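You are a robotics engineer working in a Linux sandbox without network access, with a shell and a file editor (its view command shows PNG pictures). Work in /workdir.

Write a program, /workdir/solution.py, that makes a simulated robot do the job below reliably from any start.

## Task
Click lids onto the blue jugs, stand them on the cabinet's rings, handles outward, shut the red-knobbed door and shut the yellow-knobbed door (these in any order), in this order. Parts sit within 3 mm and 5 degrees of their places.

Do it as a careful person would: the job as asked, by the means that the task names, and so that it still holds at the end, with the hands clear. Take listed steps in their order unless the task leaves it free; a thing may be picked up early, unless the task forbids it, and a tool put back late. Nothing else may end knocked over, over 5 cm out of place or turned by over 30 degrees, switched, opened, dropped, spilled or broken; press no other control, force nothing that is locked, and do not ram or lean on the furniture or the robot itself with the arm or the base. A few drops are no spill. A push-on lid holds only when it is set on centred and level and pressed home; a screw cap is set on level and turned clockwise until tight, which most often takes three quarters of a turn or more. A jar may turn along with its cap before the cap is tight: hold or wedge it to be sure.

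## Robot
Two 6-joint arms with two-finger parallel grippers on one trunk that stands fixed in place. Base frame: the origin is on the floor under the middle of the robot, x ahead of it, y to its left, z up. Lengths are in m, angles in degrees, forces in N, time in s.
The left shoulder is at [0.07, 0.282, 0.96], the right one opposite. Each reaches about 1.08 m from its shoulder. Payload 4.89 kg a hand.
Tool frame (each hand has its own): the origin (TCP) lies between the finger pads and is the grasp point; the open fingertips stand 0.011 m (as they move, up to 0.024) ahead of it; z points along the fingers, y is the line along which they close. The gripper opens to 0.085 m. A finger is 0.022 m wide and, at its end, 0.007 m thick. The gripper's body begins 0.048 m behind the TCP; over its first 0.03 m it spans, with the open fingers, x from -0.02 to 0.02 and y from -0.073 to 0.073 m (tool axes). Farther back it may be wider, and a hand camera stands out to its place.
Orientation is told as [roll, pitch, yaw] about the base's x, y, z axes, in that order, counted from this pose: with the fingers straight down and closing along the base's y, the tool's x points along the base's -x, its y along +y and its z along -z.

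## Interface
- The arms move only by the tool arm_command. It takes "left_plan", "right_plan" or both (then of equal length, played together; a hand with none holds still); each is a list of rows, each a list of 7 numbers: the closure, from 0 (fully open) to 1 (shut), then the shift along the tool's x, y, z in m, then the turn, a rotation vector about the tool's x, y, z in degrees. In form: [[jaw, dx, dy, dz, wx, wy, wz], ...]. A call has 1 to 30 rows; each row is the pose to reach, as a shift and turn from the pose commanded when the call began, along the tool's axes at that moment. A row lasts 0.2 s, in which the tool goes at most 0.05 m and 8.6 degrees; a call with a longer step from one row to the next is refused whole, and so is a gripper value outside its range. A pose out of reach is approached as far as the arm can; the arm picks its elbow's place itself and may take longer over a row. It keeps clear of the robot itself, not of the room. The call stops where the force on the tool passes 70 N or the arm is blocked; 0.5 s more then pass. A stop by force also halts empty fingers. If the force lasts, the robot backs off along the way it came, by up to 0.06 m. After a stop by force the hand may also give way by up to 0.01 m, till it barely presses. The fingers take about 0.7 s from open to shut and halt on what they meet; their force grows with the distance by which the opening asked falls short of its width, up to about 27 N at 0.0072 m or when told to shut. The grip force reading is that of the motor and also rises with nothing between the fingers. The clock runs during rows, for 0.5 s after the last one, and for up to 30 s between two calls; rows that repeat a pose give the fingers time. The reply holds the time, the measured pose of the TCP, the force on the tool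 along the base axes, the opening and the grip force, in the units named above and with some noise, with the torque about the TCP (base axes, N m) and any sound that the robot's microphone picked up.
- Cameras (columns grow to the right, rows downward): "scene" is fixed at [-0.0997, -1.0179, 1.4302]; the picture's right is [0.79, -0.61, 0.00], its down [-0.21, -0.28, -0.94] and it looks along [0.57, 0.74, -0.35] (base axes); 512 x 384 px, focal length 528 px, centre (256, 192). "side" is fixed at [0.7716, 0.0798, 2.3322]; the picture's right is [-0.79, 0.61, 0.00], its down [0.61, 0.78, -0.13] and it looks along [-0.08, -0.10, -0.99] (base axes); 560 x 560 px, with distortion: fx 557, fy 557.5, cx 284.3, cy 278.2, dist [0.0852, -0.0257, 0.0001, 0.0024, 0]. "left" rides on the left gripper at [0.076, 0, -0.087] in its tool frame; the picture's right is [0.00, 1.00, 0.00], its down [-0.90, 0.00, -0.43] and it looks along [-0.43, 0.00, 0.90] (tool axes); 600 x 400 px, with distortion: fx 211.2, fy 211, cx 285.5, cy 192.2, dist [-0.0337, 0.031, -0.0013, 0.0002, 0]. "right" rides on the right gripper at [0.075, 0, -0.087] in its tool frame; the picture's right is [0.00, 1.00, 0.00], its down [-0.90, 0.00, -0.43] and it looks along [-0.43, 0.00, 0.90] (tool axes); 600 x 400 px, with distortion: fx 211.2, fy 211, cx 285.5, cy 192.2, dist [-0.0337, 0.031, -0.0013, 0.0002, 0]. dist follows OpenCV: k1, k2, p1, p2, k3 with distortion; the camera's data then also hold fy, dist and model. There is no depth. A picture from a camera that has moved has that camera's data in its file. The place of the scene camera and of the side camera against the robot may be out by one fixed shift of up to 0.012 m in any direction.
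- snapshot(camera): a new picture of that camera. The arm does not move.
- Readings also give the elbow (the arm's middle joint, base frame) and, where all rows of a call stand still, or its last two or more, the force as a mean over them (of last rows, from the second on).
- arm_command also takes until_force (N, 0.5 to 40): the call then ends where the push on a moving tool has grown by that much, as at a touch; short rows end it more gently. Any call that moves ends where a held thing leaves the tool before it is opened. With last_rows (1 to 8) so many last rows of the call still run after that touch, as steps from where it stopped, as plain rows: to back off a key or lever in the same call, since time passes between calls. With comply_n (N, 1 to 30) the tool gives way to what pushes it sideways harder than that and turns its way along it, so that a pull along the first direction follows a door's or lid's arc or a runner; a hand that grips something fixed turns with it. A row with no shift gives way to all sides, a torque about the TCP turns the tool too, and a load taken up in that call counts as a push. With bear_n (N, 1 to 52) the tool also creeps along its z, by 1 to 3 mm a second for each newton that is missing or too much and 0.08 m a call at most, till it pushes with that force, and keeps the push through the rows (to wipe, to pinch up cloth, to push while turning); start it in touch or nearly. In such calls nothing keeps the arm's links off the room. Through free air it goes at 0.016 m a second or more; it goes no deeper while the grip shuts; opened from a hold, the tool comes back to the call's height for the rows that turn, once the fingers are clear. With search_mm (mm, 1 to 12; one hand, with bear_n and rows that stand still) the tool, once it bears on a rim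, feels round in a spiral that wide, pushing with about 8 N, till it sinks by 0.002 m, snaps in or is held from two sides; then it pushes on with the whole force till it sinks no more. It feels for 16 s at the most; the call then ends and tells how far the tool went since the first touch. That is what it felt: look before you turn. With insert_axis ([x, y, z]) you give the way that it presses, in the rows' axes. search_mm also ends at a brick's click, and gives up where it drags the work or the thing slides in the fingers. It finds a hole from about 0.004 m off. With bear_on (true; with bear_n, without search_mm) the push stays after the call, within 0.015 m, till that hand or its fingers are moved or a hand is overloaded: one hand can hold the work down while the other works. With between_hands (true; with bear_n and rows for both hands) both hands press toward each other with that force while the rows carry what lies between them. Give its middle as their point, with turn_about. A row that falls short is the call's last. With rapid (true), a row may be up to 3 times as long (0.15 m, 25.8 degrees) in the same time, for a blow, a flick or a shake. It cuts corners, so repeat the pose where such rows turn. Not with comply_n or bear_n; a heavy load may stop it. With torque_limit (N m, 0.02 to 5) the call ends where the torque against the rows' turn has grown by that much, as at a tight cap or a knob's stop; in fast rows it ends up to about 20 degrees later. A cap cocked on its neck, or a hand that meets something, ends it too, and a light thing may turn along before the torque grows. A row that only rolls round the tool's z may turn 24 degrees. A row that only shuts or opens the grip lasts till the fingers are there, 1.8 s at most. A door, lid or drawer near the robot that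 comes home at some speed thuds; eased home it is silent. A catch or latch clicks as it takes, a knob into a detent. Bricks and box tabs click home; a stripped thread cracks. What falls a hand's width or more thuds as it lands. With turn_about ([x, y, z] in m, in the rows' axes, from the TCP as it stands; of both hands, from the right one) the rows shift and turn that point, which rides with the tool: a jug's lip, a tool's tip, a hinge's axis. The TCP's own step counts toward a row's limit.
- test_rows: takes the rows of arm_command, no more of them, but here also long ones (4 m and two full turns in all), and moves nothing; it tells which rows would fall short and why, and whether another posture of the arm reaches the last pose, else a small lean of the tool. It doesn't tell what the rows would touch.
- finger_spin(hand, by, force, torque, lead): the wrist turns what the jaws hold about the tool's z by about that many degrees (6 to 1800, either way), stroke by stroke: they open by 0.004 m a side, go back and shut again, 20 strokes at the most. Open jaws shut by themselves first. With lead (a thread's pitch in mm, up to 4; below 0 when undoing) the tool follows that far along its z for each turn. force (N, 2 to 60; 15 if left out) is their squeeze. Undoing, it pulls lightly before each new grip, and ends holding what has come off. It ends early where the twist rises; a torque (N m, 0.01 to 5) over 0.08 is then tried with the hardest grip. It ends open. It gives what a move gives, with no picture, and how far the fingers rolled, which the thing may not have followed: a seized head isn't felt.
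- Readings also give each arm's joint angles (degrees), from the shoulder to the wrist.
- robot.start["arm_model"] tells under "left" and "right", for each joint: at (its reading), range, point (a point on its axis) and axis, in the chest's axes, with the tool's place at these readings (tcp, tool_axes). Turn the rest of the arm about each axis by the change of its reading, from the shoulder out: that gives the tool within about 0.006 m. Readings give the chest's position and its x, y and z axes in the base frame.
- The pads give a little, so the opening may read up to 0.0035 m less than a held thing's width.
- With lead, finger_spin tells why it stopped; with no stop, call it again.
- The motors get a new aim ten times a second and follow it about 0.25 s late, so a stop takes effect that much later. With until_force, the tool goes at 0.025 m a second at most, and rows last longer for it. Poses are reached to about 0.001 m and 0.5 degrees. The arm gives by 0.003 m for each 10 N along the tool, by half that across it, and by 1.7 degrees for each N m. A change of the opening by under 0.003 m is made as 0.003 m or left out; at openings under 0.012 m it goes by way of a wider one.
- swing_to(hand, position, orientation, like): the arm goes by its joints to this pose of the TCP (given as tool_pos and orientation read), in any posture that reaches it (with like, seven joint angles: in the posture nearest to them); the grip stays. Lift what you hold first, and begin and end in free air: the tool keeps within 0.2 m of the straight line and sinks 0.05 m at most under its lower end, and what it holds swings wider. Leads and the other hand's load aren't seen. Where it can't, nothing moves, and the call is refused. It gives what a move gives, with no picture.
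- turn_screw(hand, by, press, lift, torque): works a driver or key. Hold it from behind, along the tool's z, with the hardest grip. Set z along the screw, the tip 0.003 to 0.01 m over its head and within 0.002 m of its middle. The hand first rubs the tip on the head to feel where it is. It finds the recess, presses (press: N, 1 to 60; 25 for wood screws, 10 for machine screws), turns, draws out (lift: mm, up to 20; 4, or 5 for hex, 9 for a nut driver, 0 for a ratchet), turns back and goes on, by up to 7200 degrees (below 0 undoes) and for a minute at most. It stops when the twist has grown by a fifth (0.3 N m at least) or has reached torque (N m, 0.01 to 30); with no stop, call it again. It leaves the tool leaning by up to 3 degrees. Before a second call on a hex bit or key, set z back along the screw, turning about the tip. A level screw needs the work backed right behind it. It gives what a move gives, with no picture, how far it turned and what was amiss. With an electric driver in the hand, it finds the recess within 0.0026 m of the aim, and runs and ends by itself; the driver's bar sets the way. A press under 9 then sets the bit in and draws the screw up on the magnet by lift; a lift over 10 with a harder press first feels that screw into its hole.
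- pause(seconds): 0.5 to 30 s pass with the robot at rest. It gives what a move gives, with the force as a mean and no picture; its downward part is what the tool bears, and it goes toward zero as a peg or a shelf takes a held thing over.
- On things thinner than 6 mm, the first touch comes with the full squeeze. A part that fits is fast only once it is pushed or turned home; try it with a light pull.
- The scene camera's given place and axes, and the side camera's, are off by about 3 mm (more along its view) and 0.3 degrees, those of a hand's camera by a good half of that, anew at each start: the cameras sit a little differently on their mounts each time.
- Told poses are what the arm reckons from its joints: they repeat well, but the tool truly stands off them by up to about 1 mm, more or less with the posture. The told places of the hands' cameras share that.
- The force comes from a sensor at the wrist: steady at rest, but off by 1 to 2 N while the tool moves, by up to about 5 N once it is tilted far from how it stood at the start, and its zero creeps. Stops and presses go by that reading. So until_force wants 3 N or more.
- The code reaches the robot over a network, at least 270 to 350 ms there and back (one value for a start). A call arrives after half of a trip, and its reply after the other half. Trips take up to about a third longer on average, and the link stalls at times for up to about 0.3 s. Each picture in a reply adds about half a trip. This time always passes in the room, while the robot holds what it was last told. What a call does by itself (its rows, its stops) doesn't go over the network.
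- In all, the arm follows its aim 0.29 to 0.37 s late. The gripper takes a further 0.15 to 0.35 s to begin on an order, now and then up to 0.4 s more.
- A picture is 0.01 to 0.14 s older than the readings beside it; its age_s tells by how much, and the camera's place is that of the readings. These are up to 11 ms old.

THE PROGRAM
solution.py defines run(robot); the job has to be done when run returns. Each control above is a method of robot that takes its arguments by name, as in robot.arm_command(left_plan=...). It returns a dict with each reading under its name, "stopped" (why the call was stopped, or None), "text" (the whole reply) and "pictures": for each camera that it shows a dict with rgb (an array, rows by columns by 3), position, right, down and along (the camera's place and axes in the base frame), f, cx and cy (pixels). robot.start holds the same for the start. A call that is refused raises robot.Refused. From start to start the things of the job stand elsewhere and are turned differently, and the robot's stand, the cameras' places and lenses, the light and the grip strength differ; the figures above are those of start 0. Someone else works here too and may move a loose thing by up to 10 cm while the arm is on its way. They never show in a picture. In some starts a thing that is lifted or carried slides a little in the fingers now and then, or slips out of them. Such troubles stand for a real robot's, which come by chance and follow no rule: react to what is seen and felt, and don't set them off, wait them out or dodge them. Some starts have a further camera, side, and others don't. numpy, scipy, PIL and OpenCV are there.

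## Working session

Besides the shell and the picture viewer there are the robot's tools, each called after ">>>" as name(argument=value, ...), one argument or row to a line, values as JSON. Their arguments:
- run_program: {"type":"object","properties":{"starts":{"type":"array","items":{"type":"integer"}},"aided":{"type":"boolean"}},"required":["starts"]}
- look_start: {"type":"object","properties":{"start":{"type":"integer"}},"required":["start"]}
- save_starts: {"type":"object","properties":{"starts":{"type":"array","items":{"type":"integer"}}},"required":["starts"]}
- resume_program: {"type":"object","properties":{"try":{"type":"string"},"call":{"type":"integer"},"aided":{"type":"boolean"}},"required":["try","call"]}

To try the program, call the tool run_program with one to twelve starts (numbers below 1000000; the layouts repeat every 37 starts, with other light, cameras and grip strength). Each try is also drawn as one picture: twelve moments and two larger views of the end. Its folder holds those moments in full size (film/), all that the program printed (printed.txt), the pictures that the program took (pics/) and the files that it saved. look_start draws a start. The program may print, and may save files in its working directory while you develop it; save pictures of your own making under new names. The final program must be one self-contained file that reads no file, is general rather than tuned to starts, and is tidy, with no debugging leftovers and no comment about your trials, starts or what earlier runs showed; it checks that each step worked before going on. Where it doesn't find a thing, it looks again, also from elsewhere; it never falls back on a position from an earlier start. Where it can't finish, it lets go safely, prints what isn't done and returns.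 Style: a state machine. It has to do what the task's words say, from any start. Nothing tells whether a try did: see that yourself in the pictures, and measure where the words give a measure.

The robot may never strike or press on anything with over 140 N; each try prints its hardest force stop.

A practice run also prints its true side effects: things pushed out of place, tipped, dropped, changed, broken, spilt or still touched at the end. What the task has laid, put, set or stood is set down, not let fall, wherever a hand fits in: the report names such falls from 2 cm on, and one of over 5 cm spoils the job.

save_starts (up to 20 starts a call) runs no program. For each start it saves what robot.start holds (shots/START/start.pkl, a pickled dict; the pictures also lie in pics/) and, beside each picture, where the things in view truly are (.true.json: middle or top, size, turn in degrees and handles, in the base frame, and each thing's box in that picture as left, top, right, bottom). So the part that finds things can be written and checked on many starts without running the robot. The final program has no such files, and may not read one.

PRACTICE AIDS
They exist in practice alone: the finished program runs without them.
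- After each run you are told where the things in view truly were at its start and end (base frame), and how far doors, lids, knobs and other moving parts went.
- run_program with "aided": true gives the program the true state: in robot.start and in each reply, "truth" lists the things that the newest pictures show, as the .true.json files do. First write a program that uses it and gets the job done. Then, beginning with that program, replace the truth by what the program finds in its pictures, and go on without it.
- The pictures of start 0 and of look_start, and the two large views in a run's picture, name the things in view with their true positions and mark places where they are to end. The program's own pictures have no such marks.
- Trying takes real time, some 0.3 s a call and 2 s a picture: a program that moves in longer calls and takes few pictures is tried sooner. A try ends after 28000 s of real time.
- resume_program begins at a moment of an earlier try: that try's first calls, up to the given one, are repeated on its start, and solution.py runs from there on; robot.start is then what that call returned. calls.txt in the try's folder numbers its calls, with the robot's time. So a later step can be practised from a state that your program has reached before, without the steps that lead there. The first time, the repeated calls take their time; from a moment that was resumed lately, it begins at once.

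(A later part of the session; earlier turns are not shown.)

```bash
cd /workdir/dev; cat p7_job.py
```

```text
# ------------------------------------------------------------------------------- the state machine


class Job:
    """Each state is a method that returns the next state; any Trouble leads to recover."""

    MOST_TROUBLES = 16
    MOST_MOVES = 36
    MOST_STUCK = 7
    SEEN = 0.33  # the least support of a fit that counts as seeing the thing
    GONE = 0.25
    AJAR = 6.0
    CENTRED = 0.0013
    AREAS = ((0.08, -0.11), (0.30, 0.05), (0.45, -0.05), (0.6, 0.03))
    SEAT_OFFSETS = np.r_[np.zeros((1, 3)), circle(0.0016, 0.0, 6)[[0, 3, 1, 4, 2, 5]]]

    def __init__(self, robot):
        readings = dict(robot.start)
        chest = shift(*readings['chest position'])
        chest[:3, :3] = np.transpose(readings['chest axes'])
        self.hands = [Hand(robot, side, readings, chest) for side in ('left', 'right')]
        self.scene = Scene()
        self.planner = Planner(self.scene, self.hands, trunk_solids(chest, [hand.kinematics for hand in self.hands]))
        self.move = None
        self.calibrated = False
        self.shut = set()
        self.tries = Counter()

    def run(self):
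        state = self.find_cabinet
        while state is not None:
            try:
                state = state()
            except Trouble as trouble:
                print(f'{state.__name__}: {trouble}')
                self.tries['trouble'] += 1
                state = self.recover if self.tries['trouble'] < self.MOST_TROUBLES else self.finish

    # ----- steps that several states share

    def reach(self, hand, goal):
        """Parks the other hand and takes this one to the goal; False if there is no way to it."""
        for other in self.hands:
            if other is not hand and not other.parked:
                if not other.follow(self.planner.route(other, other.park)):
                    raise Trouble(f'the {other.side} arm has no way out')
        return hand.follow(self.planner.route(hand, goal))

    def travel(self, hand, goal):
        if not self.reach(hand, goal):
            raise Trouble(f'there is no way for the {hand.side} arm')

    def look(self, hand):
        """A new view, in which the things that are not being handled have to be where they were."""
        view = hand.look()
        handled = () if self.move is None else (self.move.thing, self.move.onto)
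        arms = [solid for other in self.hands if other is not hand for solid in other.kinematics.solids(other.pose)]
        loose = self.scene.lids + [jug for jug in self.scene.jugs if not jug.placed]
        for thing in loose if self.scene.surveyed else ():
            near = np.linalg.norm(thing.middle - view.camera[:3, 3]) < 0.5
            if thing not in handled and near and view.sees(thing.middle + circle(0.02, 0.0, 4)).all():
                found = fit_resting([view], thing, self.scene.screens((thing,)) + arms, NEAR)
                if found.count > 50 and found.support < self.GONE:
                    thing.missed = True
                    raise Trouble(f'a {thing.name} nearby has left its place')
        return view

    def look_from(self, hand, poses):
        """The view from the first of the poses that the hand gets to, in a list; empty if it gets to none."""
        with contextlib.suppress(Shortfall):
            if not any(self.reach(hand, pose) for pose in poses[:4]):
                return []
        return [self.look(hand)]

    def close_looks(self, thing):
        """Views of a thing from near by and from two sides, by the hand that is nearer to it."""
        hand = min(self.hands, key=lambda hand: np.linalg.norm(hand.kinematics.base - thing.middle))
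        away = heading_of(thing.middle - hand.kinematics.base)
        return [view for side in (50.0, -50.0) for view in self.look_from(hand, self.planner.viewpoints(
            hand, thing.middle + circle(0.045, 0.0, 8), 0.3, 20.0, away + side, without=(thing,)))]

    def locate(self, thing, views):
        """Measures where a resting thing is; the newest view has to show it."""
        screens = self.scene.screens((thing,))
        before, thing.pose = thing.pose, fit_again(views, thing, screens).pose
        if fit_resting(views[-1:], thing, screens, NARROW).support < self.SEEN:
            thing.pose, thing.missed = before, True
            raise Trouble(f'a {thing.name} is not where it was')

    def read_doors(self, views):
        for colour in DOOR_SIDE:
            angle = door_angle(views, self.scene, colour)
            if angle is not None and (angle > self.AJAR or colour not in self.shut):
                self.scene.doors[colour] = angle
                self.shut.discard(colour)

    def check_hold(self):
        """Measures how the load lies in the fingers; returns the view."""
        hand, thing, grasp = self.move.hand, self.move.thing, self.move.grasp
        if hand.width < grasp.width - 0.006:
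            raise Trouble('the fingers are empty')
        view = self.look(hand)
        found = fit_held(view, thing, self.scene.screens((thing,)))
        if found.support < self.SEEN:
            raise Trouble('the load is not seen in the fingers')
        thing.pose, hand.held = found.pose, inverse(hand.pose) @ found.pose
        distance, angle = gap(grasp.tool, inverse(hand.held))
        has_to_fit = self.move.onto is not None or self.scene.inside(self.move.target[:3, 3])
        if has_to_fit and max(distance / 0.009, angle / 10.0) > 1.0 + 0.5 * thing.failures[hand, grasp.kind]:
            raise Trouble(f'the {thing.name} has shifted in the fingers and needs a new grip')
        return view

    def true_grasp(self):
        return replace(self.move.grasp, tool=inverse(self.move.hand.held))

    def lower(self, pose):
        """Lets the load down to a pose until it is borne."""
        hand = self.move.hand
        hand.go(hand.holding(shift(z=0.012) @ pose), 0.08, tolerance=0.0006)
        hand.feel(hand.holding(shift(z=-0.007) @ pose), 3.5, 0.0012)
        if hand.load.pose[2, 3] > pose[2, 3] + 0.008:
            raise Trouble(f'the {hand.load.name} does not come down to its place')

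    def let_go(self):
        """Opens the fingers and draws the hand back."""
        hand = self.move.hand
        hand.load = None
        hand.grip(self.move.grasp.opening)
        hand.go(hand.aim @ shift(z=-Planner.WAY_IN), 0.1)

    def doors_in_the_way(self):
        return [colour for colour, angle in self.scene.doors.items() if self.scene.free_swing(colour) > angle + 10.0]

    def swing_door(self, colour, angle):
        """Pushes a door round with shut fingertips; returns the hand and whether it was stopped on the way."""
        for hand, poses in self.planner.door_sweeps(colour, angle)[:10]:
            hand.grip(0.0)
            if self.reach(hand, shift(z=Planner.WAY_IN) @ poses[0]):
                if hand.feel(poses[0], 5.0) > 0.008:
                    raise Trouble(f'the fingers met something beside the {colour}-knobbed door')
                return hand, hand.send(poses[1:], until_force=12.0)
        raise Trouble(f'the {colour}-knobbed door is out of reach')

    def check_door(self, hand, colour):
        """Takes a look at a door's knob to see how the door stands."""
        knob = apply(self.scene.door_frame(colour), KNOB) + circle(0.02, 0.0, 4)
        self.read_doors(self.look_from(hand, self.planner.viewpoints(
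            hand, knob, 0.27, 28.0, heading_of(self.scene.cabinet[:3, 1]), hand.aim, (colour,))))

    def leave_door_at(self, colour, angle):
        hand, touched = self.swing_door(colour, angle)
        hand.go(shift(z=Planner.WAY_IN) @ hand.aim, 0.1)
        self.scene.doors[colour] = angle
        self.shut.discard(colour)
        self.check_door(hand, colour)
        if touched or abs(self.scene.doors[colour] - angle) > 8.0:
            raise Trouble(f'the {colour}-knobbed door did not swing as far as it should')

    def ring_as_seen(self, view):
        """The pose of the jug on the ring that it is bound for, by the rings that a view shows."""
        return cabinet_as_seen([view], self.scene) @ inverse(self.scene.cabinet) @ self.move.target

    def on_ring(self, jug):
        """Whether a jug is to be left as it stands: squarely on a ring, or near it after many tries."""
        off = inverse(self.scene.nearest_ring(jug)) @ jug.pose
        distance, angle = np.hypot(*off[:2, 3]), abs(heading_of(off[:3, 0]))
        if distance < 0.004 and angle < 4.5:
            return True
        if jug.failures['ring'] < 3 or distance > 0.012 or angle > 15.0:
            return False
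        print(f'A jug seems to stand {1000 * distance:.0f} mm and {angle:.0f} degrees off its place.')
        return True

    # ----- states

    def find_cabinet(self):
        for heading, lean in ((-15.0, 28.0), (15.0, 20.0), (-45.0, 20.0), (-15.0, 40.0)):
            views = []
            for hand in self.hands:
                hand.grip(0.0)
                pose = hand_pose((0.52, 0.24 * hand.outward, 1.2), heading * hand.outward, lean)
                views += self.look_from(hand, [pose])
            self.scene.cabinet = find_cabinet(views) if views else None
            if self.scene.cabinet is not None:
                self.read_doors(views)
                return self.survey
        return self.finish

    def survey(self):
        """Looks over the table from above, from further sides as long as a jug or a lid is missing."""
        scene, views = self.scene, []
        jugs, lids = scene.jugs + scene.lost, scene.lids
        scene.jugs, scene.lids, scene.surveyed = [], [], False
        rings = np.concatenate([apply(scene.ring(index), circle(0.045, 0.0, 6)) for index in range(JUG_COUNT)])
        inward = heading_of(scene.cabinet[:3, 1])
        for swing, tilt, spread in ((0.0, 34.0, 1.0), (60.0, 20.0, 1.15), (-60.0, 45.0, 0.85)):
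            for hand in self.hands:
                hand.grip(0.0)
                sights = [] if self.calibrated else [(rings, 0.47, 64.0, inward), (rings, 0.42, 34.0, 70.0),
                                                     (rings, 0.42, 34.0, -70.0)]
                for x, y in self.AREAS:
                    area = np.r_[circle(0.07, 0.02, 6), circle(0.07, 0.1, 6)] + (-hand.outward * spread * x, y, 0.0)
                    sights.append((apply(scene.cabinet, area), 0.43, tilt, inward + swing))
                for sight in sights:
                    views += self.look_from(hand, self.planner.viewpoints(hand, *sight))
            if not self.calibrated:
                self.calibrated = calibrate(views, scene, self.hands).support > self.SEEN
            self.read_doors(views)
            merits = take_stock(views, scene, jugs, lids)
            doubtful = [thing for thing, merit in merits.items()
                        if thing not in jugs + lids and (merit < SURE or not thing.upright)]
            if doubtful:
                views += [view for thing in doubtful for view in self.close_looks(thing)]
                merits = take_stock(views, scene, jugs, lids)
            sure = [thing for thing, merit in merits.items() if merit > SURE]
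            if len(sure) + sum(jug.clicked for jug in scene.jugs) == 2 * JUG_COUNT:
                break
        scene.surveyed, cabinet = True, cabinet_as_seen(views, scene)
        if gap(cabinet, scene.cabinet)[0] > 0.002:
            scene.cabinet = cabinet
        return self.choose

    def choose(self):
        if sum(jug.placed for jug in self.scene.jugs) == JUG_COUNT:
            return self.inspect
        self.move = None
        if self.doors_in_the_way() and self.tries['open'] < 4:
            return self.open_door
        self.tries['move'] += 1
        if self.tries['move'] > self.MOST_MOVES:
            return self.finish
        self.move = self.planner.next_move()
        if self.move is None:
            self.tries['stuck'] += 1
            if self.tries['stuck'] > self.MOST_STUCK:
                return self.finish
            if self.tries['stuck'] % 3 != 1:
                self.move = self.planner.clearing_move()
        if self.move is None:
            raise Trouble('no move is left that would help')
        return self.approach if self.move.door is None else self.make_way

    def make_way(self):
        """Swings a door away from the thing that is to be taken."""
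        self.leave_door_at(*self.move.door)
        return self.approach

    def approach(self):
        """Finds the thing anew, from above and then from where the fingers start in."""
        hand, thing, grasp = self.move.hand, self.move.thing, self.move.grasp
        back = grasp.tool @ shift(z=-Planner.WAY_IN)
        hand.grip(grasp.opening)
        views = self.look_from(hand, self.planner.viewpoints(
            hand, thing.middle + circle(0.045, 0.0, 8), 0.27, 14.0, near=thing.pose @ back, without=(thing,)))
        if views:
            self.locate(thing, views)
        self.travel(hand, thing.pose @ back)
        self.locate(thing, views + [self.look(hand)])
        hand.go(thing.pose @ back, 0.1)
        return self.take

    def take(self):
        hand, thing, grasp = self.move.hand, self.move.thing, self.move.grasp
        expected = thing.pose
        short = hand.feel(expected @ grasp.tool, 6.0)
        askew = short > 0.008
        if askew and (isinstance(thing, Jug) or grasp.kind != 'tab' or short > 0.025):
            raise Trouble('the fingers met something on their way in')
        if askew:
            expected = hand.pose @ inverse(grasp.tool)
        else:
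            self.locate(thing, [self.look(hand)])
            if gap(thing.pose, expected)[0] > 0.006:
                raise Trouble('the thing has moved from between the fingers')
        thing.pose = expected
        hand.grip(0.0)
        if grasp.kind == 'tab' and hand.width > (TAB_WIDTH + TAB_LENGTH) / 2:
            self.let_go()
            thing.turn_tab(90.0)
            return self.choose
        if not grasp.width - 0.006 < hand.width < (TAB_LENGTH if grasp.kind == 'stub' else grasp.width) + 0.006:
            raise Trouble('the fingers did not close on the thing')
        hand.load, hand.held = thing, inverse(hand.pose) @ expected
        thing.left.append(expected)
        for pose in self.planner.way_out(expected):
            hand.go(hand.holding(pose), 0.07)
        if askew:
            raise Trouble('the lid lay askew and needs a new grip')
        self.check_hold()
        return self.carry

    def carry(self):
        hand, thing, target, onto = self.move.hand, self.move.thing, self.move.target, self.move.onto
        self.travel(hand, hand.holding(self.planner.way_out(target)[-1]))
        self.check_hold()
        if self.planner.prices(hand, thing, [self.true_grasp()], target, (onto,))[0, 0] == np.inf:
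            raise Trouble('the load has swung too far in the fingers')
        if onto is not None:
            return self.seat_lid
        return self.shelve if self.scene.inside(target[:3, 3]) else self.set_down

    def set_down(self):
        hand, thing = self.move.hand, self.move.thing
        self.lower(self.move.target)
        self.let_go()
        thing.pose = self.move.target
        if isinstance(thing, Lid):
            thing.upright = True
            thing.missed = tilt_of(thing.pose) > 1.0
        if thing.missed:
            return self.recover
        self.locate(thing, [self.look(hand)])
        return self.choose

    def seat_lid(self):
        """Finds the jug's mouth past the lid and lets the lid down into it, a little aside where it meets the rim."""
        hand, jug, heading = self.move.hand, self.move.onto, heading_of(self.move.target[:3, 0])
        jug.failures[hand, 'seat'] += 1

        def over_seat(height, aside=(0.0, 0.0, 0.0)):
            return hand.holding(standing(*jug.pose[:3, 3] + (LID_SEAT + height) * Z, heading) @ shift(*aside))

        mouth_points = apply(jug.pose, circle(JUG_RIM_RADIUS, JUG_HEIGHT, 16))
        views = self.look_from(hand, self.planner.past_load(self.check_hold(), mouth_points))
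        if views:
            self.locate(jug, views)
        self.travel(hand, over_seat(Planner.SEAT_LIFT))
        self.locate(jug, views + [self.check_hold()])
        if not self.scene.steady(jug):
            raise Trouble('the jug stands too near an edge')
        for aside in self.SEAT_OFFSETS:
            hand.go(over_seat(0.026, aside), 0.05, tolerance=0.0007)
            if hand.feel(over_seat(-0.004, aside), 4.0, 0.0015) < 0.015:
                return self.press_lid
        hand.go(over_seat(Planner.SEAT_LIFT), 0.06)
        raise Trouble("the lid does not go into the jug's mouth")

    def press_lid(self):
        """Presses the lid home; without a snap, a lift tells whether it holds."""
        hand, lid, jug = self.move.hand, self.move.thing, self.move.onto
        snapped = hand.press_down('snap', 36.0)
        seated = hand.aim
        lidded = replace(jug, tab=wrap(heading_of(lid.pose[:3, 0]) - heading_of(jug.pose[:3, 0])))
        if not snapped:
            hand.go(shift(z=Planner.SEAT_LIFT) @ seated, 0.06)
            views, screens = [self.look(hand)], self.scene.screens((jug,))
            lifted = replace(lidded, pose=shift(z=Planner.SEAT_LIFT) @ jug.pose)
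            if fit_resting(views, jug, screens).support > fit_resting(views, lifted, screens).support:
                raise Trouble('the lid has not clicked on')
            hand.feel(seated, 4.0, 0.002)
        jug.tab, jug.clicked = lidded.tab, True
        self.scene.lids.remove(lid)
        self.let_go()
        self.locate(jug, [self.look(hand)])
        return self.choose

    def shelve(self):
        """Takes the jug into the cabinet and stands it on its ring as the camera sees that."""
        hand = self.move.hand
        raised, outside = self.planner.way_out(self.move.target)
        hand.go(hand.holding(outside), 0.08)
        if hand.feel(hand.holding(raised), 6.0) > 0.008:
            raise Trouble('the jug met something on its way into the cabinet')
        self.lower(self.ring_as_seen(self.check_hold()))
        hand.load = None
        self.tries['slide'] = 0
        return self.centre

    def centre(self):
        """Frees the jug to see how its foot stands in the ring, and slides it until it is in the middle."""
        hand, jug = self.move.hand, self.move.thing
        hand.grip(self.move.grasp.opening)
        view = self.look(hand)
        ring = self.ring_as_seen(view)
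        offset = foot_offset(view, ring)
        if offset is not None and np.hypot(*offset) > self.CENTRED and self.tries['slide'] < 5:
            self.tries['slide'] += 1
            hand.grip(0.0)
            hand.feel(shift(*-ring[:3, :2] @ offset) @ hand.aim, 8.0, 0.001)
            return self.centre
        self.let_go()
        jug.pose = ring
        self.locate(jug, [self.look(hand)])
        if offset is not None and gap(jug.pose, ring)[0] < 0.007:
            jug.pose[:3, 3] = apply(self.move.target, (*offset, 0.0))
        jug.failures['ring'] += 1
        jug.placed = self.on_ring(jug)
        return self.choose if gap(ring, self.move.target)[0] < 0.005 else self.survey

    def inspect(self):
        """Makes sure from above, before the doors are shut, that every jug stands on its ring."""
        scene, views = self.scene, []
        self.move = None
        tops = np.concatenate([apply(jug.pose, [(r, 0.0, JUG_HEIGHT) for r in (-0.04, 0.08)]) for jug in scene.jugs])
        for hand in self.hands:
            hand.grip(0.0)
            views += self.look_from(hand, self.planner.viewpoints(hand, tops, 0.28, 0.0, without=scene.jugs))
        for jug in scene.jugs if views else ():
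            self.locate(jug, views)
            jug.placed = self.on_ring(jug)
        return self.shut_door if all(jug.placed for jug in scene.jugs) else self.choose

    def open_door(self):
        """Pushes the doors that have swung into the way back open."""
        self.tries['open'] += 1
        for colour in self.doors_in_the_way():
            self.leave_door_at(colour, self.scene.free_swing(colour))
        return self.choose

    def shut_door(self):
        """Eases the next door shut with the fingertips, until they feel it home."""
        scene = self.scene
        colour = next((colour for colour in DOOR_SIDE if colour not in self.shut), None)
        if colour is None:
            return self.finish
        hand, touched = self.swing_door(colour, 0.0)
        outward = scene.door_frame(colour, 0.0)[:3, 1]
        if not touched:
            hand.feel(shift(*-0.014 * outward) @ hand.aim, 5.0, 0.0015)
        fingers = finger_spheres(0.0)
        ajar = clearance_of(apply(hand.pose[None], fingers[:, :3]), fingers[:, 3], scene.door_solids(colour, 0.0))[0]
        hand.go(shift(*0.02 * outward) @ hand.aim, 0.06)
        hand.go(shift(z=Planner.WAY_IN) @ hand.aim, 0.1)
        if ajar > 0.004:
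            raise Trouble(f'the {colour}-knobbed door did not go home')
        scene.doors[colour] = 0.0
        self.shut.add(colour)
        self.check_door(hand, colour)
        if colour not in self.shut:
            raise Trouble(f'the {colour}-knobbed door has come open again')
        return self.shut_door

    def put_away(self):
        """Sets the load down at the nearest free place, or straight below where there is no way to one."""
        hand = self.move.hand
        self.back_off(hand)
        refuges = self.planner.refuges(hand, self.true_grasp())
        refuge = next(itertools.islice(refuges, self.tries['refuge'], None), None)
        self.tries['refuge'] += 1
        if refuge is None:
            if hand.feel(shift(z=-0.45) @ hand.aim, 4.0) < 0.005:
                raise Trouble('there is nothing to set the load on')
        else:
            *inner, outer = self.planner.way_out(refuge)
            self.travel(hand, hand.holding(outer))
            for pose in inner:
                hand.feel(hand.holding(pose), 6.0)
            self.lower(refuge)
            hand.load.pose = refuge
        hand.load.missed = refuge is None
        self.let_go()

    def free_hands(self):
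        """Sets down what a hand still holds and takes both hands out of the work."""
        if self.move is not None:
            hand = self.move.hand
            if hand.load is not None and hand.width > self.move.grasp.width - 0.006:
                self.put_away()
            elif hand.load is not None:
                hand.load.missed, hand.load = True, None
            hand.grip(self.move.grasp.opening)
        self.tries['refuge'] = 0
        for hand in self.hands:
            if not hand.parked:
                self.back_off(hand)
        self.travel(self.hands[0], self.hands[0].park)

    def back_off(self, hand):
        for _ in range(4):
            pose = self.planner.way_back(hand)
            if pose is None:
                break
            hand.feel(pose, 10.0)

    def recover(self):
        if self.scene.cabinet is None:
            return self.find_cabinet
        if self.move is not None:
            self.move.thing.failures[self.move.hand, self.move.grasp.kind] += 1
        self.free_hands()
        self.move = None
        return self.survey

    def finish(self):
        """Leaves the hands empty and clear, and tells what is not done."""
        try:
            if self.scene.cabinet is not None:
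                self.free_hands()
        except Trouble as trouble:
            print(f'the hands are not clear: {trouble}')
        jugs = self.scene.jugs
        for count, what in ((sum(jug.clicked for jug in jugs), 'without a lid'),
                            (sum(jug.placed for jug in jugs), 'not on a ring')):
            if count < JUG_COUNT:
                print(f'Not done: {JUG_COUNT - count} of {JUG_COUNT} jugs {what}.')
        for colour in DOOR_SIDE:
            if colour not in self.shut:
                print(f'Not done: the {colour}-knobbed door is not shut.')


def run(robot):
    Job(robot).run()
```

```bash
cd /workdir/dev; cat offplan.py; cat lib.py; cat q34.py; cat ed.py; cat mk.sh dev.sh
```

```text
from lib import *
import sys,time
class H:
    def __init__(s,side,st):
        s.side=side; s.kinematics=Kinematics(st['arm_model'][side],shift(*st['chest position'])); sg=1 if side=='left' else -1
        s.park=s.pose=hand_pose(s.kinematics.base+[0.36,0.14*sg,0.24],sg*15)
def desc(S,m):
    if m is None: return 'NONE'
    t=m.target; l=S.local(t[:3,3]); tool=m.thing.pose@m.grasp.tool
    if m.onto is not None: return '%s-LID%.0f'%(m.hand.side[0],180-tilt_of(tool))
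    if S.inside(t[:3,3]): return '%s-RING%.0f'%(m.hand.side[0],180-tilt_of(tool))
    return '%s-%s%s%.0f>%.0f(%.2f,%.2f%s)'%(m.hand.side[0],'L'*isinstance(m.thing,Lid),m.grasp.kind,180-tilt_of(tool),180-tilt_of(t@m.grasp.tool),l[0],l[1],'' if tilt_of(t)<10 else ',t%.0f'%tilt_of(t))
def setup(n):
    s,T=load(n); S=truth_scene(T); hands=[H('left',s),H('right',s)]
    return S,Planner(S,hands,trunk_solids(shift(*s['chest position']),[h.kinematics for h in hands]))
def simulate(S,P):
    out=[]
    for it in range(16):
        if all(j.placed for j in S.jugs): return out,True
        m=P.next_move() or (out.append('CLEAR') or P.clearing_move()); out.append(desc(S,m))
        if m is None: break
        if m.door: out.append('DOOR %s %.0f'%m.door)
        if (S.doors.update({m.door[0]:m.door[1]}) if m.door else 0) or P.overhang(m)>0.01: out[-1]+='!EDGE'
        if m.door: S.doors[m.door[0]]=112.0
        if m.onto is not None:
            S.lids.remove(m.thing); m.onto.tab=heading_of((inverse(m.onto.pose)@m.target)[:3,0]); m.onto.clicked=True
        else:
            m.thing.left.append(m.thing.pose)
            if isinstance(m.thing,Jug): m.thing.placed=bool(S.inside(m.target[:3,3]))
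            m.thing.pose=m.target
            if isinstance(m.thing,Lid) and tilt_of(m.target)<90:
                m.thing.upright=True; p=m.target[:3,3]; m.thing.pose=standing(*p[:2],S.top_under(p),heading_of(m.target[:3,1]))
    return out,False
if __name__=='__main__':
  for n in map(int,sys.argv[1:]):
    S,P=setup(n); t=time.time(); out,ok=simulate(S,P)
    print(n,'OK' if ok else 'FAIL',len(out),'%.0fs'%(time.time()-t),*out,flush=True)
import glob
exec(''.join(open(f).read() for f in sorted(glob.glob('/workdir/dev/p[0-9]_*.py')))+open('/workdir/dev/truth.py').read())
from common import *
from dlib import *
from offplan import setup,simulate
for run in RUNS8[int(sys.argv[1])::2]:
    seen=[]
    for k,g in enumerate(groups_of(run)):
        jugs,lids=truth_things(g)
        new=[j for j in jugs if tilt_of(j.pose)>2 and all(np.linalg.norm(j.middle-s)>0.02 for s in seen)]
        if k and new:
            S,P=setup(int(run[-2:])%37); S.cabinet=g[-1]['cabinet']; S.doors=true_doors(g); S.lids=[]
            S.jugs=[j for j in jugs if j in new or tilt_of(j.pose)<=2]
            for j in S.jugs: j.tab=j.tab or 0.0; j.clicked=True
            for c in DOOR_SIDE: S.doors[c]=max(S.doors[c],S.free_swing(c))
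            d=[(S.local(j.middle).round(2),int(tilt_of(j.pose))) for j in new]; seen+=[j.middle for j in new]
            t=time.time(); out,ok=simulate(S,P); print(run[-2:],k,d,'OK' if ok else 'FAIL','%.0fs'%(time.time()-t),*out,flush=True)
def sub(f, a, b, n=1):
    s = open(f).read(); assert s.count(a) == n, (f, a, s.count(a)); open(f, 'w').write(s.replace(a, b))
def between_marks(f, a, b, new):
    s = open(f).read(); i = s.index(a); j = s.index(b, i); open(f, 'w').write(s[:i] + new + s[j:])
#!/bin/bash
cd /workdir/dev; cat "$@" > /workdir/solution.py; python3 -m py_compile /workdir/solution.py
#!/bin/bash
cd /workdir/dev; ./mk.sh p[1-7]_*.py devlog.py
```

```bash
cd /workdir/dev; cat p2_world.py; cat truth.py
```

```text
# ------------------------------------------------------------------------------ the scene's model


@dataclass(eq=False)
class Solid:
    """A box with half sizes, grown by a radius in its own x and y."""
    pose: np.ndarray
    half: tuple
    radius: float = 0.0
    support: bool = False

    def distance(self, points):
        pose = self.pose.astype(np.float32)
        out = np.abs((points - pose[:3, 3]) @ pose[:3, :3]) - np.float32(self.half)
        x, y, z = out[..., 0], out[..., 1], out[..., 2]
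        flat = (np.hypot(np.maximum(x, 0), np.maximum(y, 0))
                + np.minimum(np.maximum(x, y), 0) - np.float32(self.radius))
        return np.hypot(np.maximum(flat, 0), np.maximum(z, 0)) + np.minimum(np.maximum(flat, z), 0)


def box(frame, x, y, z, support=False):
    low, high = np.sort(np.array([x, y, z], float), axis=1).T
    return Solid(frame @ shift(*(low + high) / 2), tuple((high - low) / 2), 0.0, support)


def drum(frame, radius, low, high):
    return Solid(frame @ shift(z=(low + high) / 2), (0.0, 0.0, (high - low) / 2), radius)


def rod(a, b, radius):
    frame = shift(*a)
    frame[:3, :3] = Rotation.align_vectors([b - a], [Z])[0].as_matrix()
    return drum(frame, radius, -radius, np.linalg.norm(b - a) + radius)


@dataclass(eq=False)
class Lid:
    pose: np.ndarray
    upright: bool = True  # whether it stands level on a top
    failures: Counter = field(default_factory=Counter)  # by hand and kind of grasp
    left: list = field(default_factory=list)  # the poses that it was taken from
    missed: bool = False  # it may well not be at its pose any more
    name = 'lid'

    @property
    def middle(self):
        return apply(self.pose, [0.0, 0.0, LID_FLANGE])

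    def turn_tab(self, degrees):
        self.pose = self.pose @ turn(Z, degrees)

    def solids(self):
        return [drum(self.pose, LID_RADIUS, 0.0, 0.029),
                box(self.pose, (-TAB_LENGTH / 2, TAB_LENGTH / 2), (-TAB_WIDTH / 2, TAB_WIDTH / 2),
                    (0.029, LID_HEIGHT))]

    def spheres(self):
        return np.c_[np.r_[circle(0.032, 0.012, 12), [[0.0, 0.0, 0.012]]], np.full(13, 0.0125)]


@dataclass(eq=False)
class Jug:
    pose: np.ndarray
    tab: float = None  # the turn of its lid's tab from the handle; None without a lid
    clicked: bool = False
    placed: bool = False
    failures: Counter = field(default_factory=Counter)
    left: list = field(default_factory=list)
    missed: bool = False
    name = 'jug'

    @property
    def upright(self):
        return tilt_of(self.pose) < 30.0

    @property
    def lidded(self):
        return self.tab is not None

    @property
    def middle(self):
        return apply(self.pose, [0.0, 0.0, JUG_HEIGHT / 2])

    def turn_tab(self, degrees):
        self.tab = (self.tab or 0.0) + degrees

    def seat(self):
        """The pose of its lid in its own frame."""
        return standing(0.0, 0.0, LID_SEAT, self.tab or 0.0)

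    def solids(self):
        half = HANDLE_WIDTH / 2
        parts = [drum(self.pose, jug_radius(0.07), 0.0, 0.07),
                 drum(self.pose, JUG_RIM_RADIUS + 0.001, 0.07, JUG_HEIGHT),
                 box(self.pose, (0.04, 0.084), (-half, half), (0.13, 0.145)),
                 box(self.pose, (0.072, 0.087), (-half, half), (0.045, 0.13))]
        return parts + (Lid(self.pose @ self.seat()).solids() if self.lidded else [])

    def spheres(self):
        parts = [[[0.0, 0.0, h, jug_radius(h)] for h in (0.037, 0.06, 0.083, 0.104)],
                 np.c_[circle(0.024, 0.012, 8), np.full(8, 0.012)],
                 np.c_[circle(0.032, 0.136, 10), np.full(10, 0.015)],
                 [[r, 0.0, h, 0.011] for r, h in HANDLE[1:, :2]]]
        if self.lidded:
            parts.append([[0.0, 0.0, LID_SEAT + 0.03, 0.02]])
        return np.concatenate(parts)


def collide(one, other):
    """Whether two supposed things of a kind can't both be there."""
    a, b = (moved(thing.pose, thing.spheres()) for thing in (one, other))
    return (np.linalg.norm(one.middle - other.middle) < 0.02
            or (cdist(a[:, :3], b[:, :3]) - a[:, 3:] - b[:, 3]).min() < -0.012)


@dataclass
class Scene:
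    cabinet: np.ndarray = None
    doors: dict = field(default_factory=lambda: dict.fromkeys(DOOR_SIDE, DOOR_STOP))
    jugs: list = field(default_factory=list)
    lids: list = field(default_factory=list)
    lost: list = field(default_factory=list)  # the jugs that the last survey did not find again
    surveyed: bool = True

    def local(self, points):
        return apply(inverse(self.cabinet), points)

    def door_frame(self, colour, angle=None):
        """Origin at the hinge's foot, x along the door, y out of its outer face (mirrored for one door)."""
        side = DOOR_SIDE[colour]
        angle = self.doors[colour] if angle is None else angle
        return (self.cabinet @ shift(side * CABINET_HALF_WIDTH) @ turn(Z, side * angle)
                @ np.diag([-side, -1.0, 1.0, 1.0]))

    def door_solids(self, colour, angle=None):
        frame = self.door_frame(colour, angle)
        along, out, up = KNOB
        return [box(frame, (0.0, DOOR_WIDTH), (0.0, DOOR_THICKNESS), (0.0, CABINET_HEIGHT)),
                box(frame, (along - 0.013, along + 0.013), (0.0, out + 0.008), (up - 0.013, up + 0.013))]

    def free_swing(self, colour, goal=DOOR_OPEN):
        """The angle nearest to the goal that a door can be swung to without pushing a jug or a lid."""
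        spheres = np.concatenate([np.zeros((0, 4))] + [moved(thing.pose, thing.spheres())
                                                       for thing in self.jugs + self.lids])
        angles = np.linspace(self.doors[colour], goal, 30)
        rooms = np.array([clearance_of(spheres[None, :, :3], spheres[:, 3], self.door_solids(colour, angle))[0]
                          for angle in angles])
        pushing = (rooms[1:] < 0.003) & (rooms[1:] < rooms[:-1])
        return angles[pushing.argmax()] if pushing.any() else goal

    def ring(self, index):
        """The pose of a jug that stands on a ring with its handle outward."""
        return self.cabinet @ standing(*RING_SPOTS[index], CABINET_FLOOR, -90.0)

    def nearest_ring(self, jug):
        return min(map(self.ring, range(JUG_COUNT)), key=lambda ring: gap(ring, jug.pose)[0])

    def free_rings(self, jug):
        """The numbers of the rings that no other jug stands on."""
        return [index for index in range(JUG_COUNT)
                if all(gap(self.ring(index), other.pose)[0] > 0.05 for other in self.jugs if other is not jug)]

    def inside(self, points):
        x, y, _ = np.moveaxis(self.local(points), -1, 0)
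        return (abs(x) < CABINET_HALF_WIDTH) & (0.0 < y) & (y < CABINET_DEPTH)

    def top_under(self, points, radius=0.0):
        """The height of what a thing with a foot of that radius stands on at each point."""
        x, y, _ = np.moveaxis(self.local(points), -1, 0)
        on_board = (abs(x) < BOARD_X + radius) & (BOARD_Y[0] - radius < y) & (y < BOARD_Y[1] + radius)
        return self.cabinet[2, 3] + self.inside(points) * CABINET_FLOOR - ~on_board * BOARD_THICKNESS

    def edge_toll(self, points):
        """What it costs to carry a thing through each point: much near and beyond the table's edge."""
        _, y, z = np.moveaxis(self.local(points), -1, 0)
        return 8.0 * special.expit((TABLE_EDGE + 0.25 * z - y) / 0.025)

    def rests(self, thing):
        """Whether a thing's pose has it down on a top."""
        spheres = moved(thing.pose, thing.spheres())
        return (spheres[:, 2] - spheres[:, 3] - self.top_under(spheres[:, :3])).min() < 0.008

    def off_things(self, points):
        """How far each point is from the jugs and lids."""
        distances = [solid.distance(points) for thing in self.jugs + self.lids for solid in thing.solids()]
        return np.min([np.ones(np.shape(points)[:-1])] + distances, axis=0)

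    def steady(self, jug):
        """Whether a jug stands well away from the board's edge, so that it can be pressed on."""
        tops = self.top_under(apply(jug.pose, circle(0.02, 0.0, 8)))
        return jug.upright and tilt_of(jug.pose) < 3.0 and np.ptp(tops) == 0.0

    def walls(self):
        frame, wide, inner = self.cabinet, CABINET_HALF_WIDTH, CABINET_HALF_WIDTH - CABINET_WALL
        depth, height = (0.0, CABINET_DEPTH), (0.0, CABINET_HEIGHT)
        return [box(frame, (-wide, -inner), depth, height), box(frame, (inner, wide), depth, height),
                box(frame, (-wide, wide), (CABINET_DEPTH - 0.008, CABINET_DEPTH), height)]

    def has_room_for(self, thing):
        """Whether a supposed thing stays out of the furniture and the doors, or nearly."""
        spheres = moved(thing.pose, thing.spheres())
        solids = self.walls() + [self.door_solids(colour)[0] for colour in DOOR_SIDE]
        solids += [solid for solid in self.furniture() if solid.support]
        return clearance_of(spheres[None, :, :3], spheres[:, 3], solids)[0] > -0.013

    def screens(self, without=()):
        """What may hide a thing from a camera."""
        rail = box(self.cabinet, (-CABINET_HALF_WIDTH, CABINET_HALF_WIDTH), (0.0, CABINET_WALL),
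                   (CABINET_HEIGHT - 0.013, CABINET_HEIGHT))
        doors = [self.door_solids(colour)[0] for colour in DOOR_SIDE if colour not in without]
        things = [solid for thing in self.jugs + self.lids if thing not in without for solid in thing.solids()[:2]]
        return self.walls() + [rail] + doors + things

    def furniture(self):
        """The cabinet, what it stands on, and the parts of the room that the arms keep out of."""
        frame, wide, table = self.cabinet, CABINET_HALF_WIDTH, -BOARD_THICKNESS
        back = max([0.27] + [self.local(thing.middle)[1] + 0.12 for thing in self.jugs + self.lids])
        return self.walls() + [
            box(frame, (-wide, wide), (0.0, CABINET_DEPTH), (CABINET_HEIGHT - 0.013, CABINET_HEIGHT)),
            box(frame, (-wide, wide), (0.0, CABINET_DEPTH), (-0.1, CABINET_FLOOR), support=True),
            box(frame, (-BOARD_X, BOARD_X), BOARD_Y, (-0.1, 0.0), support=True),
            box(frame, (-BOARD_X, BOARD_X), (BOARD_Y[1] - 0.01, BOARD_Y[1]), (0.0, 0.012), support=True),
            box(frame, (-1.5, 1.5), (TABLE_EDGE, 1.0), (-0.7, table), support=True),
            box(frame, (-0.45, 1.5), (back, 1.0), (table, 0.22)),
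            box(frame, (-1.5, -0.45), (back + 0.02, 1.0), (table, 0.03)),
            box(frame, (0.60, 1.5), (-1.5, TABLE_EDGE), (-0.7, 1.5))]

    def solids(self, without=()):
        if self.cabinet is None:
            return [box(np.eye(4), (0.3, 2.0), (-2.0, 2.0), (0.0, 1.02))]
        solids = self.furniture()
        if not self.surveyed:
            solids.append(box(self.cabinet, (-1.0, 1.0), (TABLE_EDGE, 0.3), (0.0, LID_SEAT + LID_HEIGHT)))
        for colour in DOOR_SIDE:
            if colour not in without:
                solids += self.door_solids(colour)
        for thing in self.jugs + self.lids:
            if thing not in without:
                solids += thing.solids()
        return solids


def clearance_of(points, radii, solids):
    """For each set of spheres, the least distance to the solids (cut off at 0.06 m)."""
    points, radii = points.astype(np.float32), radii.astype(np.float32)
    least = np.full(len(points), 0.06, np.float32)
    if not points.size:
        return least
    middle = (points.min(axis=1) + points.max(axis=1)) / 2
    extent = (np.linalg.norm(points - middle[:, None], axis=2) + radii).max(axis=1)
    for solid in solids:
        near = np.flatnonzero(solid.distance(middle) - extent < least)
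        if near.size:
            least[near] = np.minimum(least[near], (solid.distance(points[near]) - radii).min(axis=1))
    return least


# ------------------------------------------------------------------------------ the robot's model

FULL_OPENING = 0.085


def tip_reach(opening):
    """How far the fingertips stand ahead of the TCP."""
    return np.sqrt(0.0571 ** 2 - (opening / 2 - 0.005) ** 2) - 0.0325


def finger_spheres(opening):
    half, tip = opening / 2, tip_reach(opening)
    elbow = np.interp(opening, [0.0, 0.045, FULL_OPENING], [0.056, 0.061, 0.063]), tip - 0.096
    knuckle = half + 0.024, tip - 0.052
    one = np.concatenate([
        [[x, half + 0.0055, tip - back, 0.0058] for x in (-0.0055, 0.0055) for back in (0.005, 0.017, 0.03)],
        [[0.0, half + 0.012, tip - 0.042, 0.012]],
        *[beads((x, *knuckle), (x, *elbow), 0.009, 4) for x in (-0.009, 0.009)]])
    return np.r_[one, one * [1, -1, 1, 1]]


HAND_SPHERES = np.concatenate([
    beads((0, -0.02, -0.07), (0, 0.02, -0.07), 0.024, 3),
    beads((0, 0, -0.105), (0, 0, -0.205), 0.042, 5),
    beads((0.083, 0, -0.101), (0.05, 0, -0.118), 0.02, 2),
    [[-0.043, y, z, 0.017] for y in (-0.01, 0.01) for z in (-0.096, -0.112)]])


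class Kinematics:
    """Closed-form inverse kinematics of one arm, with the elbow up and the wrist not flipped."""

    def __init__(self, model, chest):
        points = apply(chest, model['point'])
        across = unit(chest[:3, :3] @ model['axis'][1])
        self.sign = np.sign(model['axis'][0][2])
        self.base = points[0]

        def flat(vector):
            return np.linalg.norm(vector - (vector @ across) * across)

        tcp, fingers = apply(chest, model['tcp']), chest[:3, :3] @ model['tool_axes'][2]
        link = unit(chest[:3, :3] @ model['axis'][5])
        self.upper, self.fore = flat(points[3] - points[1]), flat(points[4] - points[3])
        self.link = abs((tcp - points[4]) @ link)
        self.tool = (tcp - points[5]) @ fingers
        self.offset = (points[5] - self.base) @ across
        self.limits = np.delete(np.array(model['range']), 2, axis=0) + [6.0, -6.0]
        self.limits[1:3, 0] = -45.0, 14.0
        self.limits[4] = 20.0, 143.0

    def solve(self, poses):
        """Joint angles, whether they are allowed, and the arm's corner points for each pose."""
        fingers = poses[:, :3, 2]
        wrist = poses[:, :3, 3] - self.tool * fingers - self.base
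        out = np.hypot(wrist[:, 0], wrist[:, 1])
        swing = np.arctan2(wrist[:, 1], wrist[:, 0]) - np.arcsin(np.clip(self.offset / out, -1, 1))
        ahead = np.stack([np.cos(swing), np.sin(swing), 0 * swing], 1)
        across = np.cross(Z, ahead)
        link = unit(np.cross(fingers, across))
        joint = wrist - self.link * link
        reach, height = np.sum(joint * ahead, 1), joint[:, 2]
        cosine = (reach ** 2 + height ** 2 - self.upper ** 2 - self.fore ** 2) / (2 * self.upper * self.fore)
        elbow = np.arccos(np.clip(cosine, -1, 1))
        shoulder = np.arctan2(reach, height) - np.arctan2(self.fore * np.sin(elbow),
                                                          self.upper + self.fore * np.cos(elbow))

        def about(axis, a, b):
            return np.arctan2(np.sum(np.cross(a, b) * axis, 1), np.sum(a * b, 1))

        angles = np.degrees(np.stack([
            self.sign * swing, shoulder, elbow,
            shoulder + elbow - np.arctan2(np.sum(link * ahead, 1), link[:, 2]) + np.pi / 2,
            np.pi / 2 - self.sign * about(link, np.cross(across, link), fingers),
            self.sign * about(fingers, -link, poses[:, :3, 0])], 1))
        angles[:, 3] = wrap(angles[:, 3] - 100.0) + 100.0
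        allowed = np.all((angles > self.limits[:, 0]) & (angles < self.limits[:, 1]), 1) & (out > 0.19)
        bend = self.upper * (np.sin(shoulder)[:, None] * ahead + np.cos(shoulder)[:, None] * Z)
        inward = self.offset * across
        corners = self.base + np.stack([inward, bend + inward, bend, joint - 1.1 * inward,
                                        joint - 0.02 * link, wrist + 0.02 * link], 1)
        return angles, allowed, corners

    @staticmethod
    def spheres(corners):
        """The middles and radii of spheres round the upper arm, the forearm and the wrist."""
        rows = [(0, 1, 0.062, 6), (2, 3, 0.052, 8), (3, 4, 0.048, 4), (4, 5, 0.048, 4)]
        points = [np.linspace(corners[:, a], corners[:, b], count, axis=1) for a, b, _, count in rows]
        return np.concatenate(points, 1), np.concatenate([np.full(n, r) for _, _, r, n in rows])

    def solids(self, pose):
        corners = self.solve(pose[None])[2][0]
        return [rod(corners[a], corners[a + 1], 0.085) for a in range(5)] + [
            drum(pose, 0.1, -self.tool - 0.06, 0.03)]


def trunk_solids(chest, arms):
    return [box(chest, (-0.1, 0.155), (-0.55, 0.55), (-0.22, -0.155)), drum(chest, 0.07, -1.0, 1.0)] + [
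        drum(shift(*arm.base), 0.095, -0.17, 0.1) for arm in arms]


class Space:
    """Where one arm, with its fingers' opening and its load, can go among solids."""

    MARGIN = 0.022

    def __init__(self, kinematics, solids, trunk, opening, load=None):
        self.kinematics, self.solids, self.trunk = kinematics, solids, trunk
        self.fingers = finger_spheres(opening)
        self.load = np.zeros((0, 4)) if load is None else load

    def clearance(self, poses, touching=False):
        """The room left at each pose, -1 where it is out of reach. With touching, the load and
        the fingers may come down to what supports things."""
        _, allowed, corners = self.kinematics.solve(poses)
        room = np.full(len(poses), -1.0)
        poses, corners = poses[allowed], corners[allowed]
        arm, arm_radii = self.kinematics.spheres(corners)
        solids = self.solids + self.trunk
        upright = [solid for solid in solids if not solid.support]
        hand = apply(poses, HAND_SPHERES[:, :3])
        load = apply(poses, self.load[:, :3])
        parts = [clearance_of(arm[:, 1:6], arm_radii[1:6], self.solids),
                 clearance_of(arm[:, 6:], arm_radii[6:], solids),
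                 clearance_of(hand, HAND_SPHERES[:, 3], solids),
                 clearance_of(apply(poses, self.fingers[:, :3]), self.fingers[:, 3],
                              upright if touching else solids),
                 clearance_of(load, self.load[:, 3], upright if touching else solids)]
        ends = np.concatenate([hand, load[:, :4]], 1)
        radii = np.r_[HAND_SPHERES[:, 3], self.load[:4, 3]]
        own = np.linalg.norm(ends[:, :, None] - arm[:, None, :13], axis=3) - radii[:, None] - arm_radii[:13]
        room[allowed] = np.min(parts + [own.min(axis=(1, 2), initial=1.0)], axis=0)
        return room

    def line_room(self, a, b, touching=False):
        """The poses on the straight way from a to b and the room at each; -1 where a joint would jump."""
        poses = np.concatenate([a[None], between(a, b, 0.012, 3.0)])
        angles, allowed, _ = self.kinematics.solve(poses)
        if not allowed[1:].all() or np.abs(np.diff(angles, axis=0)).max() > 15.0:
            return poses, np.full(len(poses), -1.0)
        return poses, self.clearance(poses, touching)

    def blocked(self, a, b):
        """Whether the hand or the load plainly runs into a solid between poses a and b; one of them is many."""
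        probes = np.r_[HAND_SPHERES[[1, 4]], self.load[:1]]
        points = np.linspace(*np.broadcast_arrays(apply(a, probes[:, :3]), apply(b, probes[:, :3])), 12, axis=1)
        return clearance_of(points[:, 1:-1].reshape(len(points), -1, 3), np.tile(probes[:, 3], 10), self.solids) < -0.01

    def length(self, a, b, toll):
        """How long the straight ways from a to b count, with the toll for where the load passes."""
        distance, angle = gap(a, b)
        if toll is None:
            return np.hypot(distance, 0.002 * angle)
        here, there = (pose[..., :3, :] @ np.r_[self.load[:, :3].mean(axis=0), 1.0] for pose in (a, b))
        tolls = [toll(here + part * (there - here)) for part in np.arange(0.1, 1.0, 0.2)]
        return np.hypot(distance, 0.002 * angle) + distance * np.mean(tolls, axis=0)

    def route(self, start, goal, toll=None):
        """Way points to the goal, with two corners at most and room to spare; None if there are none."""
        ends = np.array([start, goal])
        end_room = self.clearance(ends)
        if end_room[1] < 0.0:
            return None

        def free(a, b):
            poses, room = self.line_room(a, b)
            distance, angle = gap(poses[:, None], ends[None])
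            needed = (end_room - 0.002 + 0.1 * (distance + 0.001 * angle)).min(axis=1)
            return bool(np.all(room[1:] >= np.clip(needed[1:], -0.01, self.MARGIN)))

        if free(start, goal):
            return [goal]
        nodes = self.corners(start, goal)
        if not len(nodes):
            return None
        first, last = (np.where(self.blocked(end, nodes), np.inf, self.length(end, nodes, toll)) for end in ends)
        cost = first[:, None] + self.length(nodes[:, None], nodes[None], toll) + last[None] + 0.05
        cost[np.diag_indices(len(nodes))] -= 0.05
        cost[gap(nodes[:, None], nodes[None])[1] > 170.0] = np.inf
        leaves, arrives = {}, {}
        for _ in range(1500):
            i, j = np.unravel_index(np.argmin(cost), cost.shape)
            if cost[i, j] == np.inf:
                break
            if i not in leaves:
                leaves[i] = free(start, nodes[i])
                cost[i, self.blocked(nodes[i], nodes) if leaves[i] else slice(None)] = np.inf
            elif j not in arrives:
                arrives[j] = free(nodes[j], goal)
                cost[:, j] += 0.0 if arrives[j] else np.inf
            elif i == j or free(nodes[i], nodes[j]):
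                return [nodes[i], goal] if i == j else [nodes[i], nodes[j], goal]
            else:
                cost[i, j] = np.inf
        return None

    def corners(self, start, goal, count=260):
        """Free poses to route through; they keep the load as level as it is at one of the ends."""
        rng = np.random.default_rng(0)
        nodes = []
        for end in (start, goal):
            inward = unit((self.kinematics.base - end[:3, 3]) * [1, 1, 0])
            for up, back in itertools.product((0.0, 0.05, 0.1, 0.16, 0.23, 0.27, 0.3), (-0.05, 0.0, 0.08, 0.16)):
                nodes += [shift(*(up * Z + back * inward)) @ end, shift(z=up) @ end @ shift(z=-back - 0.05)]
        low = np.minimum(start[:3, 3], goal[:3, 3]) - [0.25, 0.25, 0.0]
        high = np.maximum(start[:3, 3], goal[:3, 3]) + [0.12, 0.2, 0.3]
        for _ in range(4 * count):
            end = (start, goal)[rng.integers(2)]
            if not len(self.load) and rng.random() < 0.3:
                end = FINGERS_DOWN
            node = turn(Z, rng.choice([0.0, rng.normal(0.0, 40.0), rng.uniform(-180.0, 180.0)])) @ end
            node[:3, 3] = rng.uniform(low, high)
            nodes.append(node)
        nodes = np.array(nodes)
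        return nodes[self.clearance(nodes) > self.MARGIN][:count]


def truth_jug(t):
    c=np.array(t['centre']); hp=np.array(t['handles'][0])
    if t['tilt']<30:
        h=t['yaw']-90; a=c-0.0178*turn(Z,h)[:3,0]
        return standing(a[0],a[1],round(c[2]-0.0735,4)-0.0005,h)
    best=None
    for side in LYING_WAYS:
        for h in t['yaw']-90+np.arange(-20,20,0.5):
            P=lying(0,0,0.71,h,side); cc=apply(P,[0.0178,0,0.0735]); hh=apply(P,[0.0805,0,0.093])
            e=np.linalg.norm(((hh-cc)-(hp-c)))+0.001*max(0,abs(wrap(h-(t['yaw']-90)))-15)
            if best is None or e<best[0]: best=(e,shift(*(c-cc)[:2])@P,side,h,cc[2],hh[2])
    return best[1]
def truth_scene(T):
    D={t['name']:t for t in T}
    r=np.array(D['red-knobbed door']['pivot']);y=np.array(D['yellow-knobbed door']['pivot'])
    S=Scene(standing(*((r+y)/2),round(heading_of(y-r))))
    S.doors={'red':D['red-knobbed door']['now'],'yellow':D['yellow-knobbed door']['now']}
    S.jugs=[Jug(truth_jug(t)) for t in T if t['name']=='small blue jug']
    S.lids=[Lid(standing(*t['centre'][:2],t['centre'][2]-0.023,t['yaw']+90)) for t in T if t['name']=='blue lid']
    return S
```

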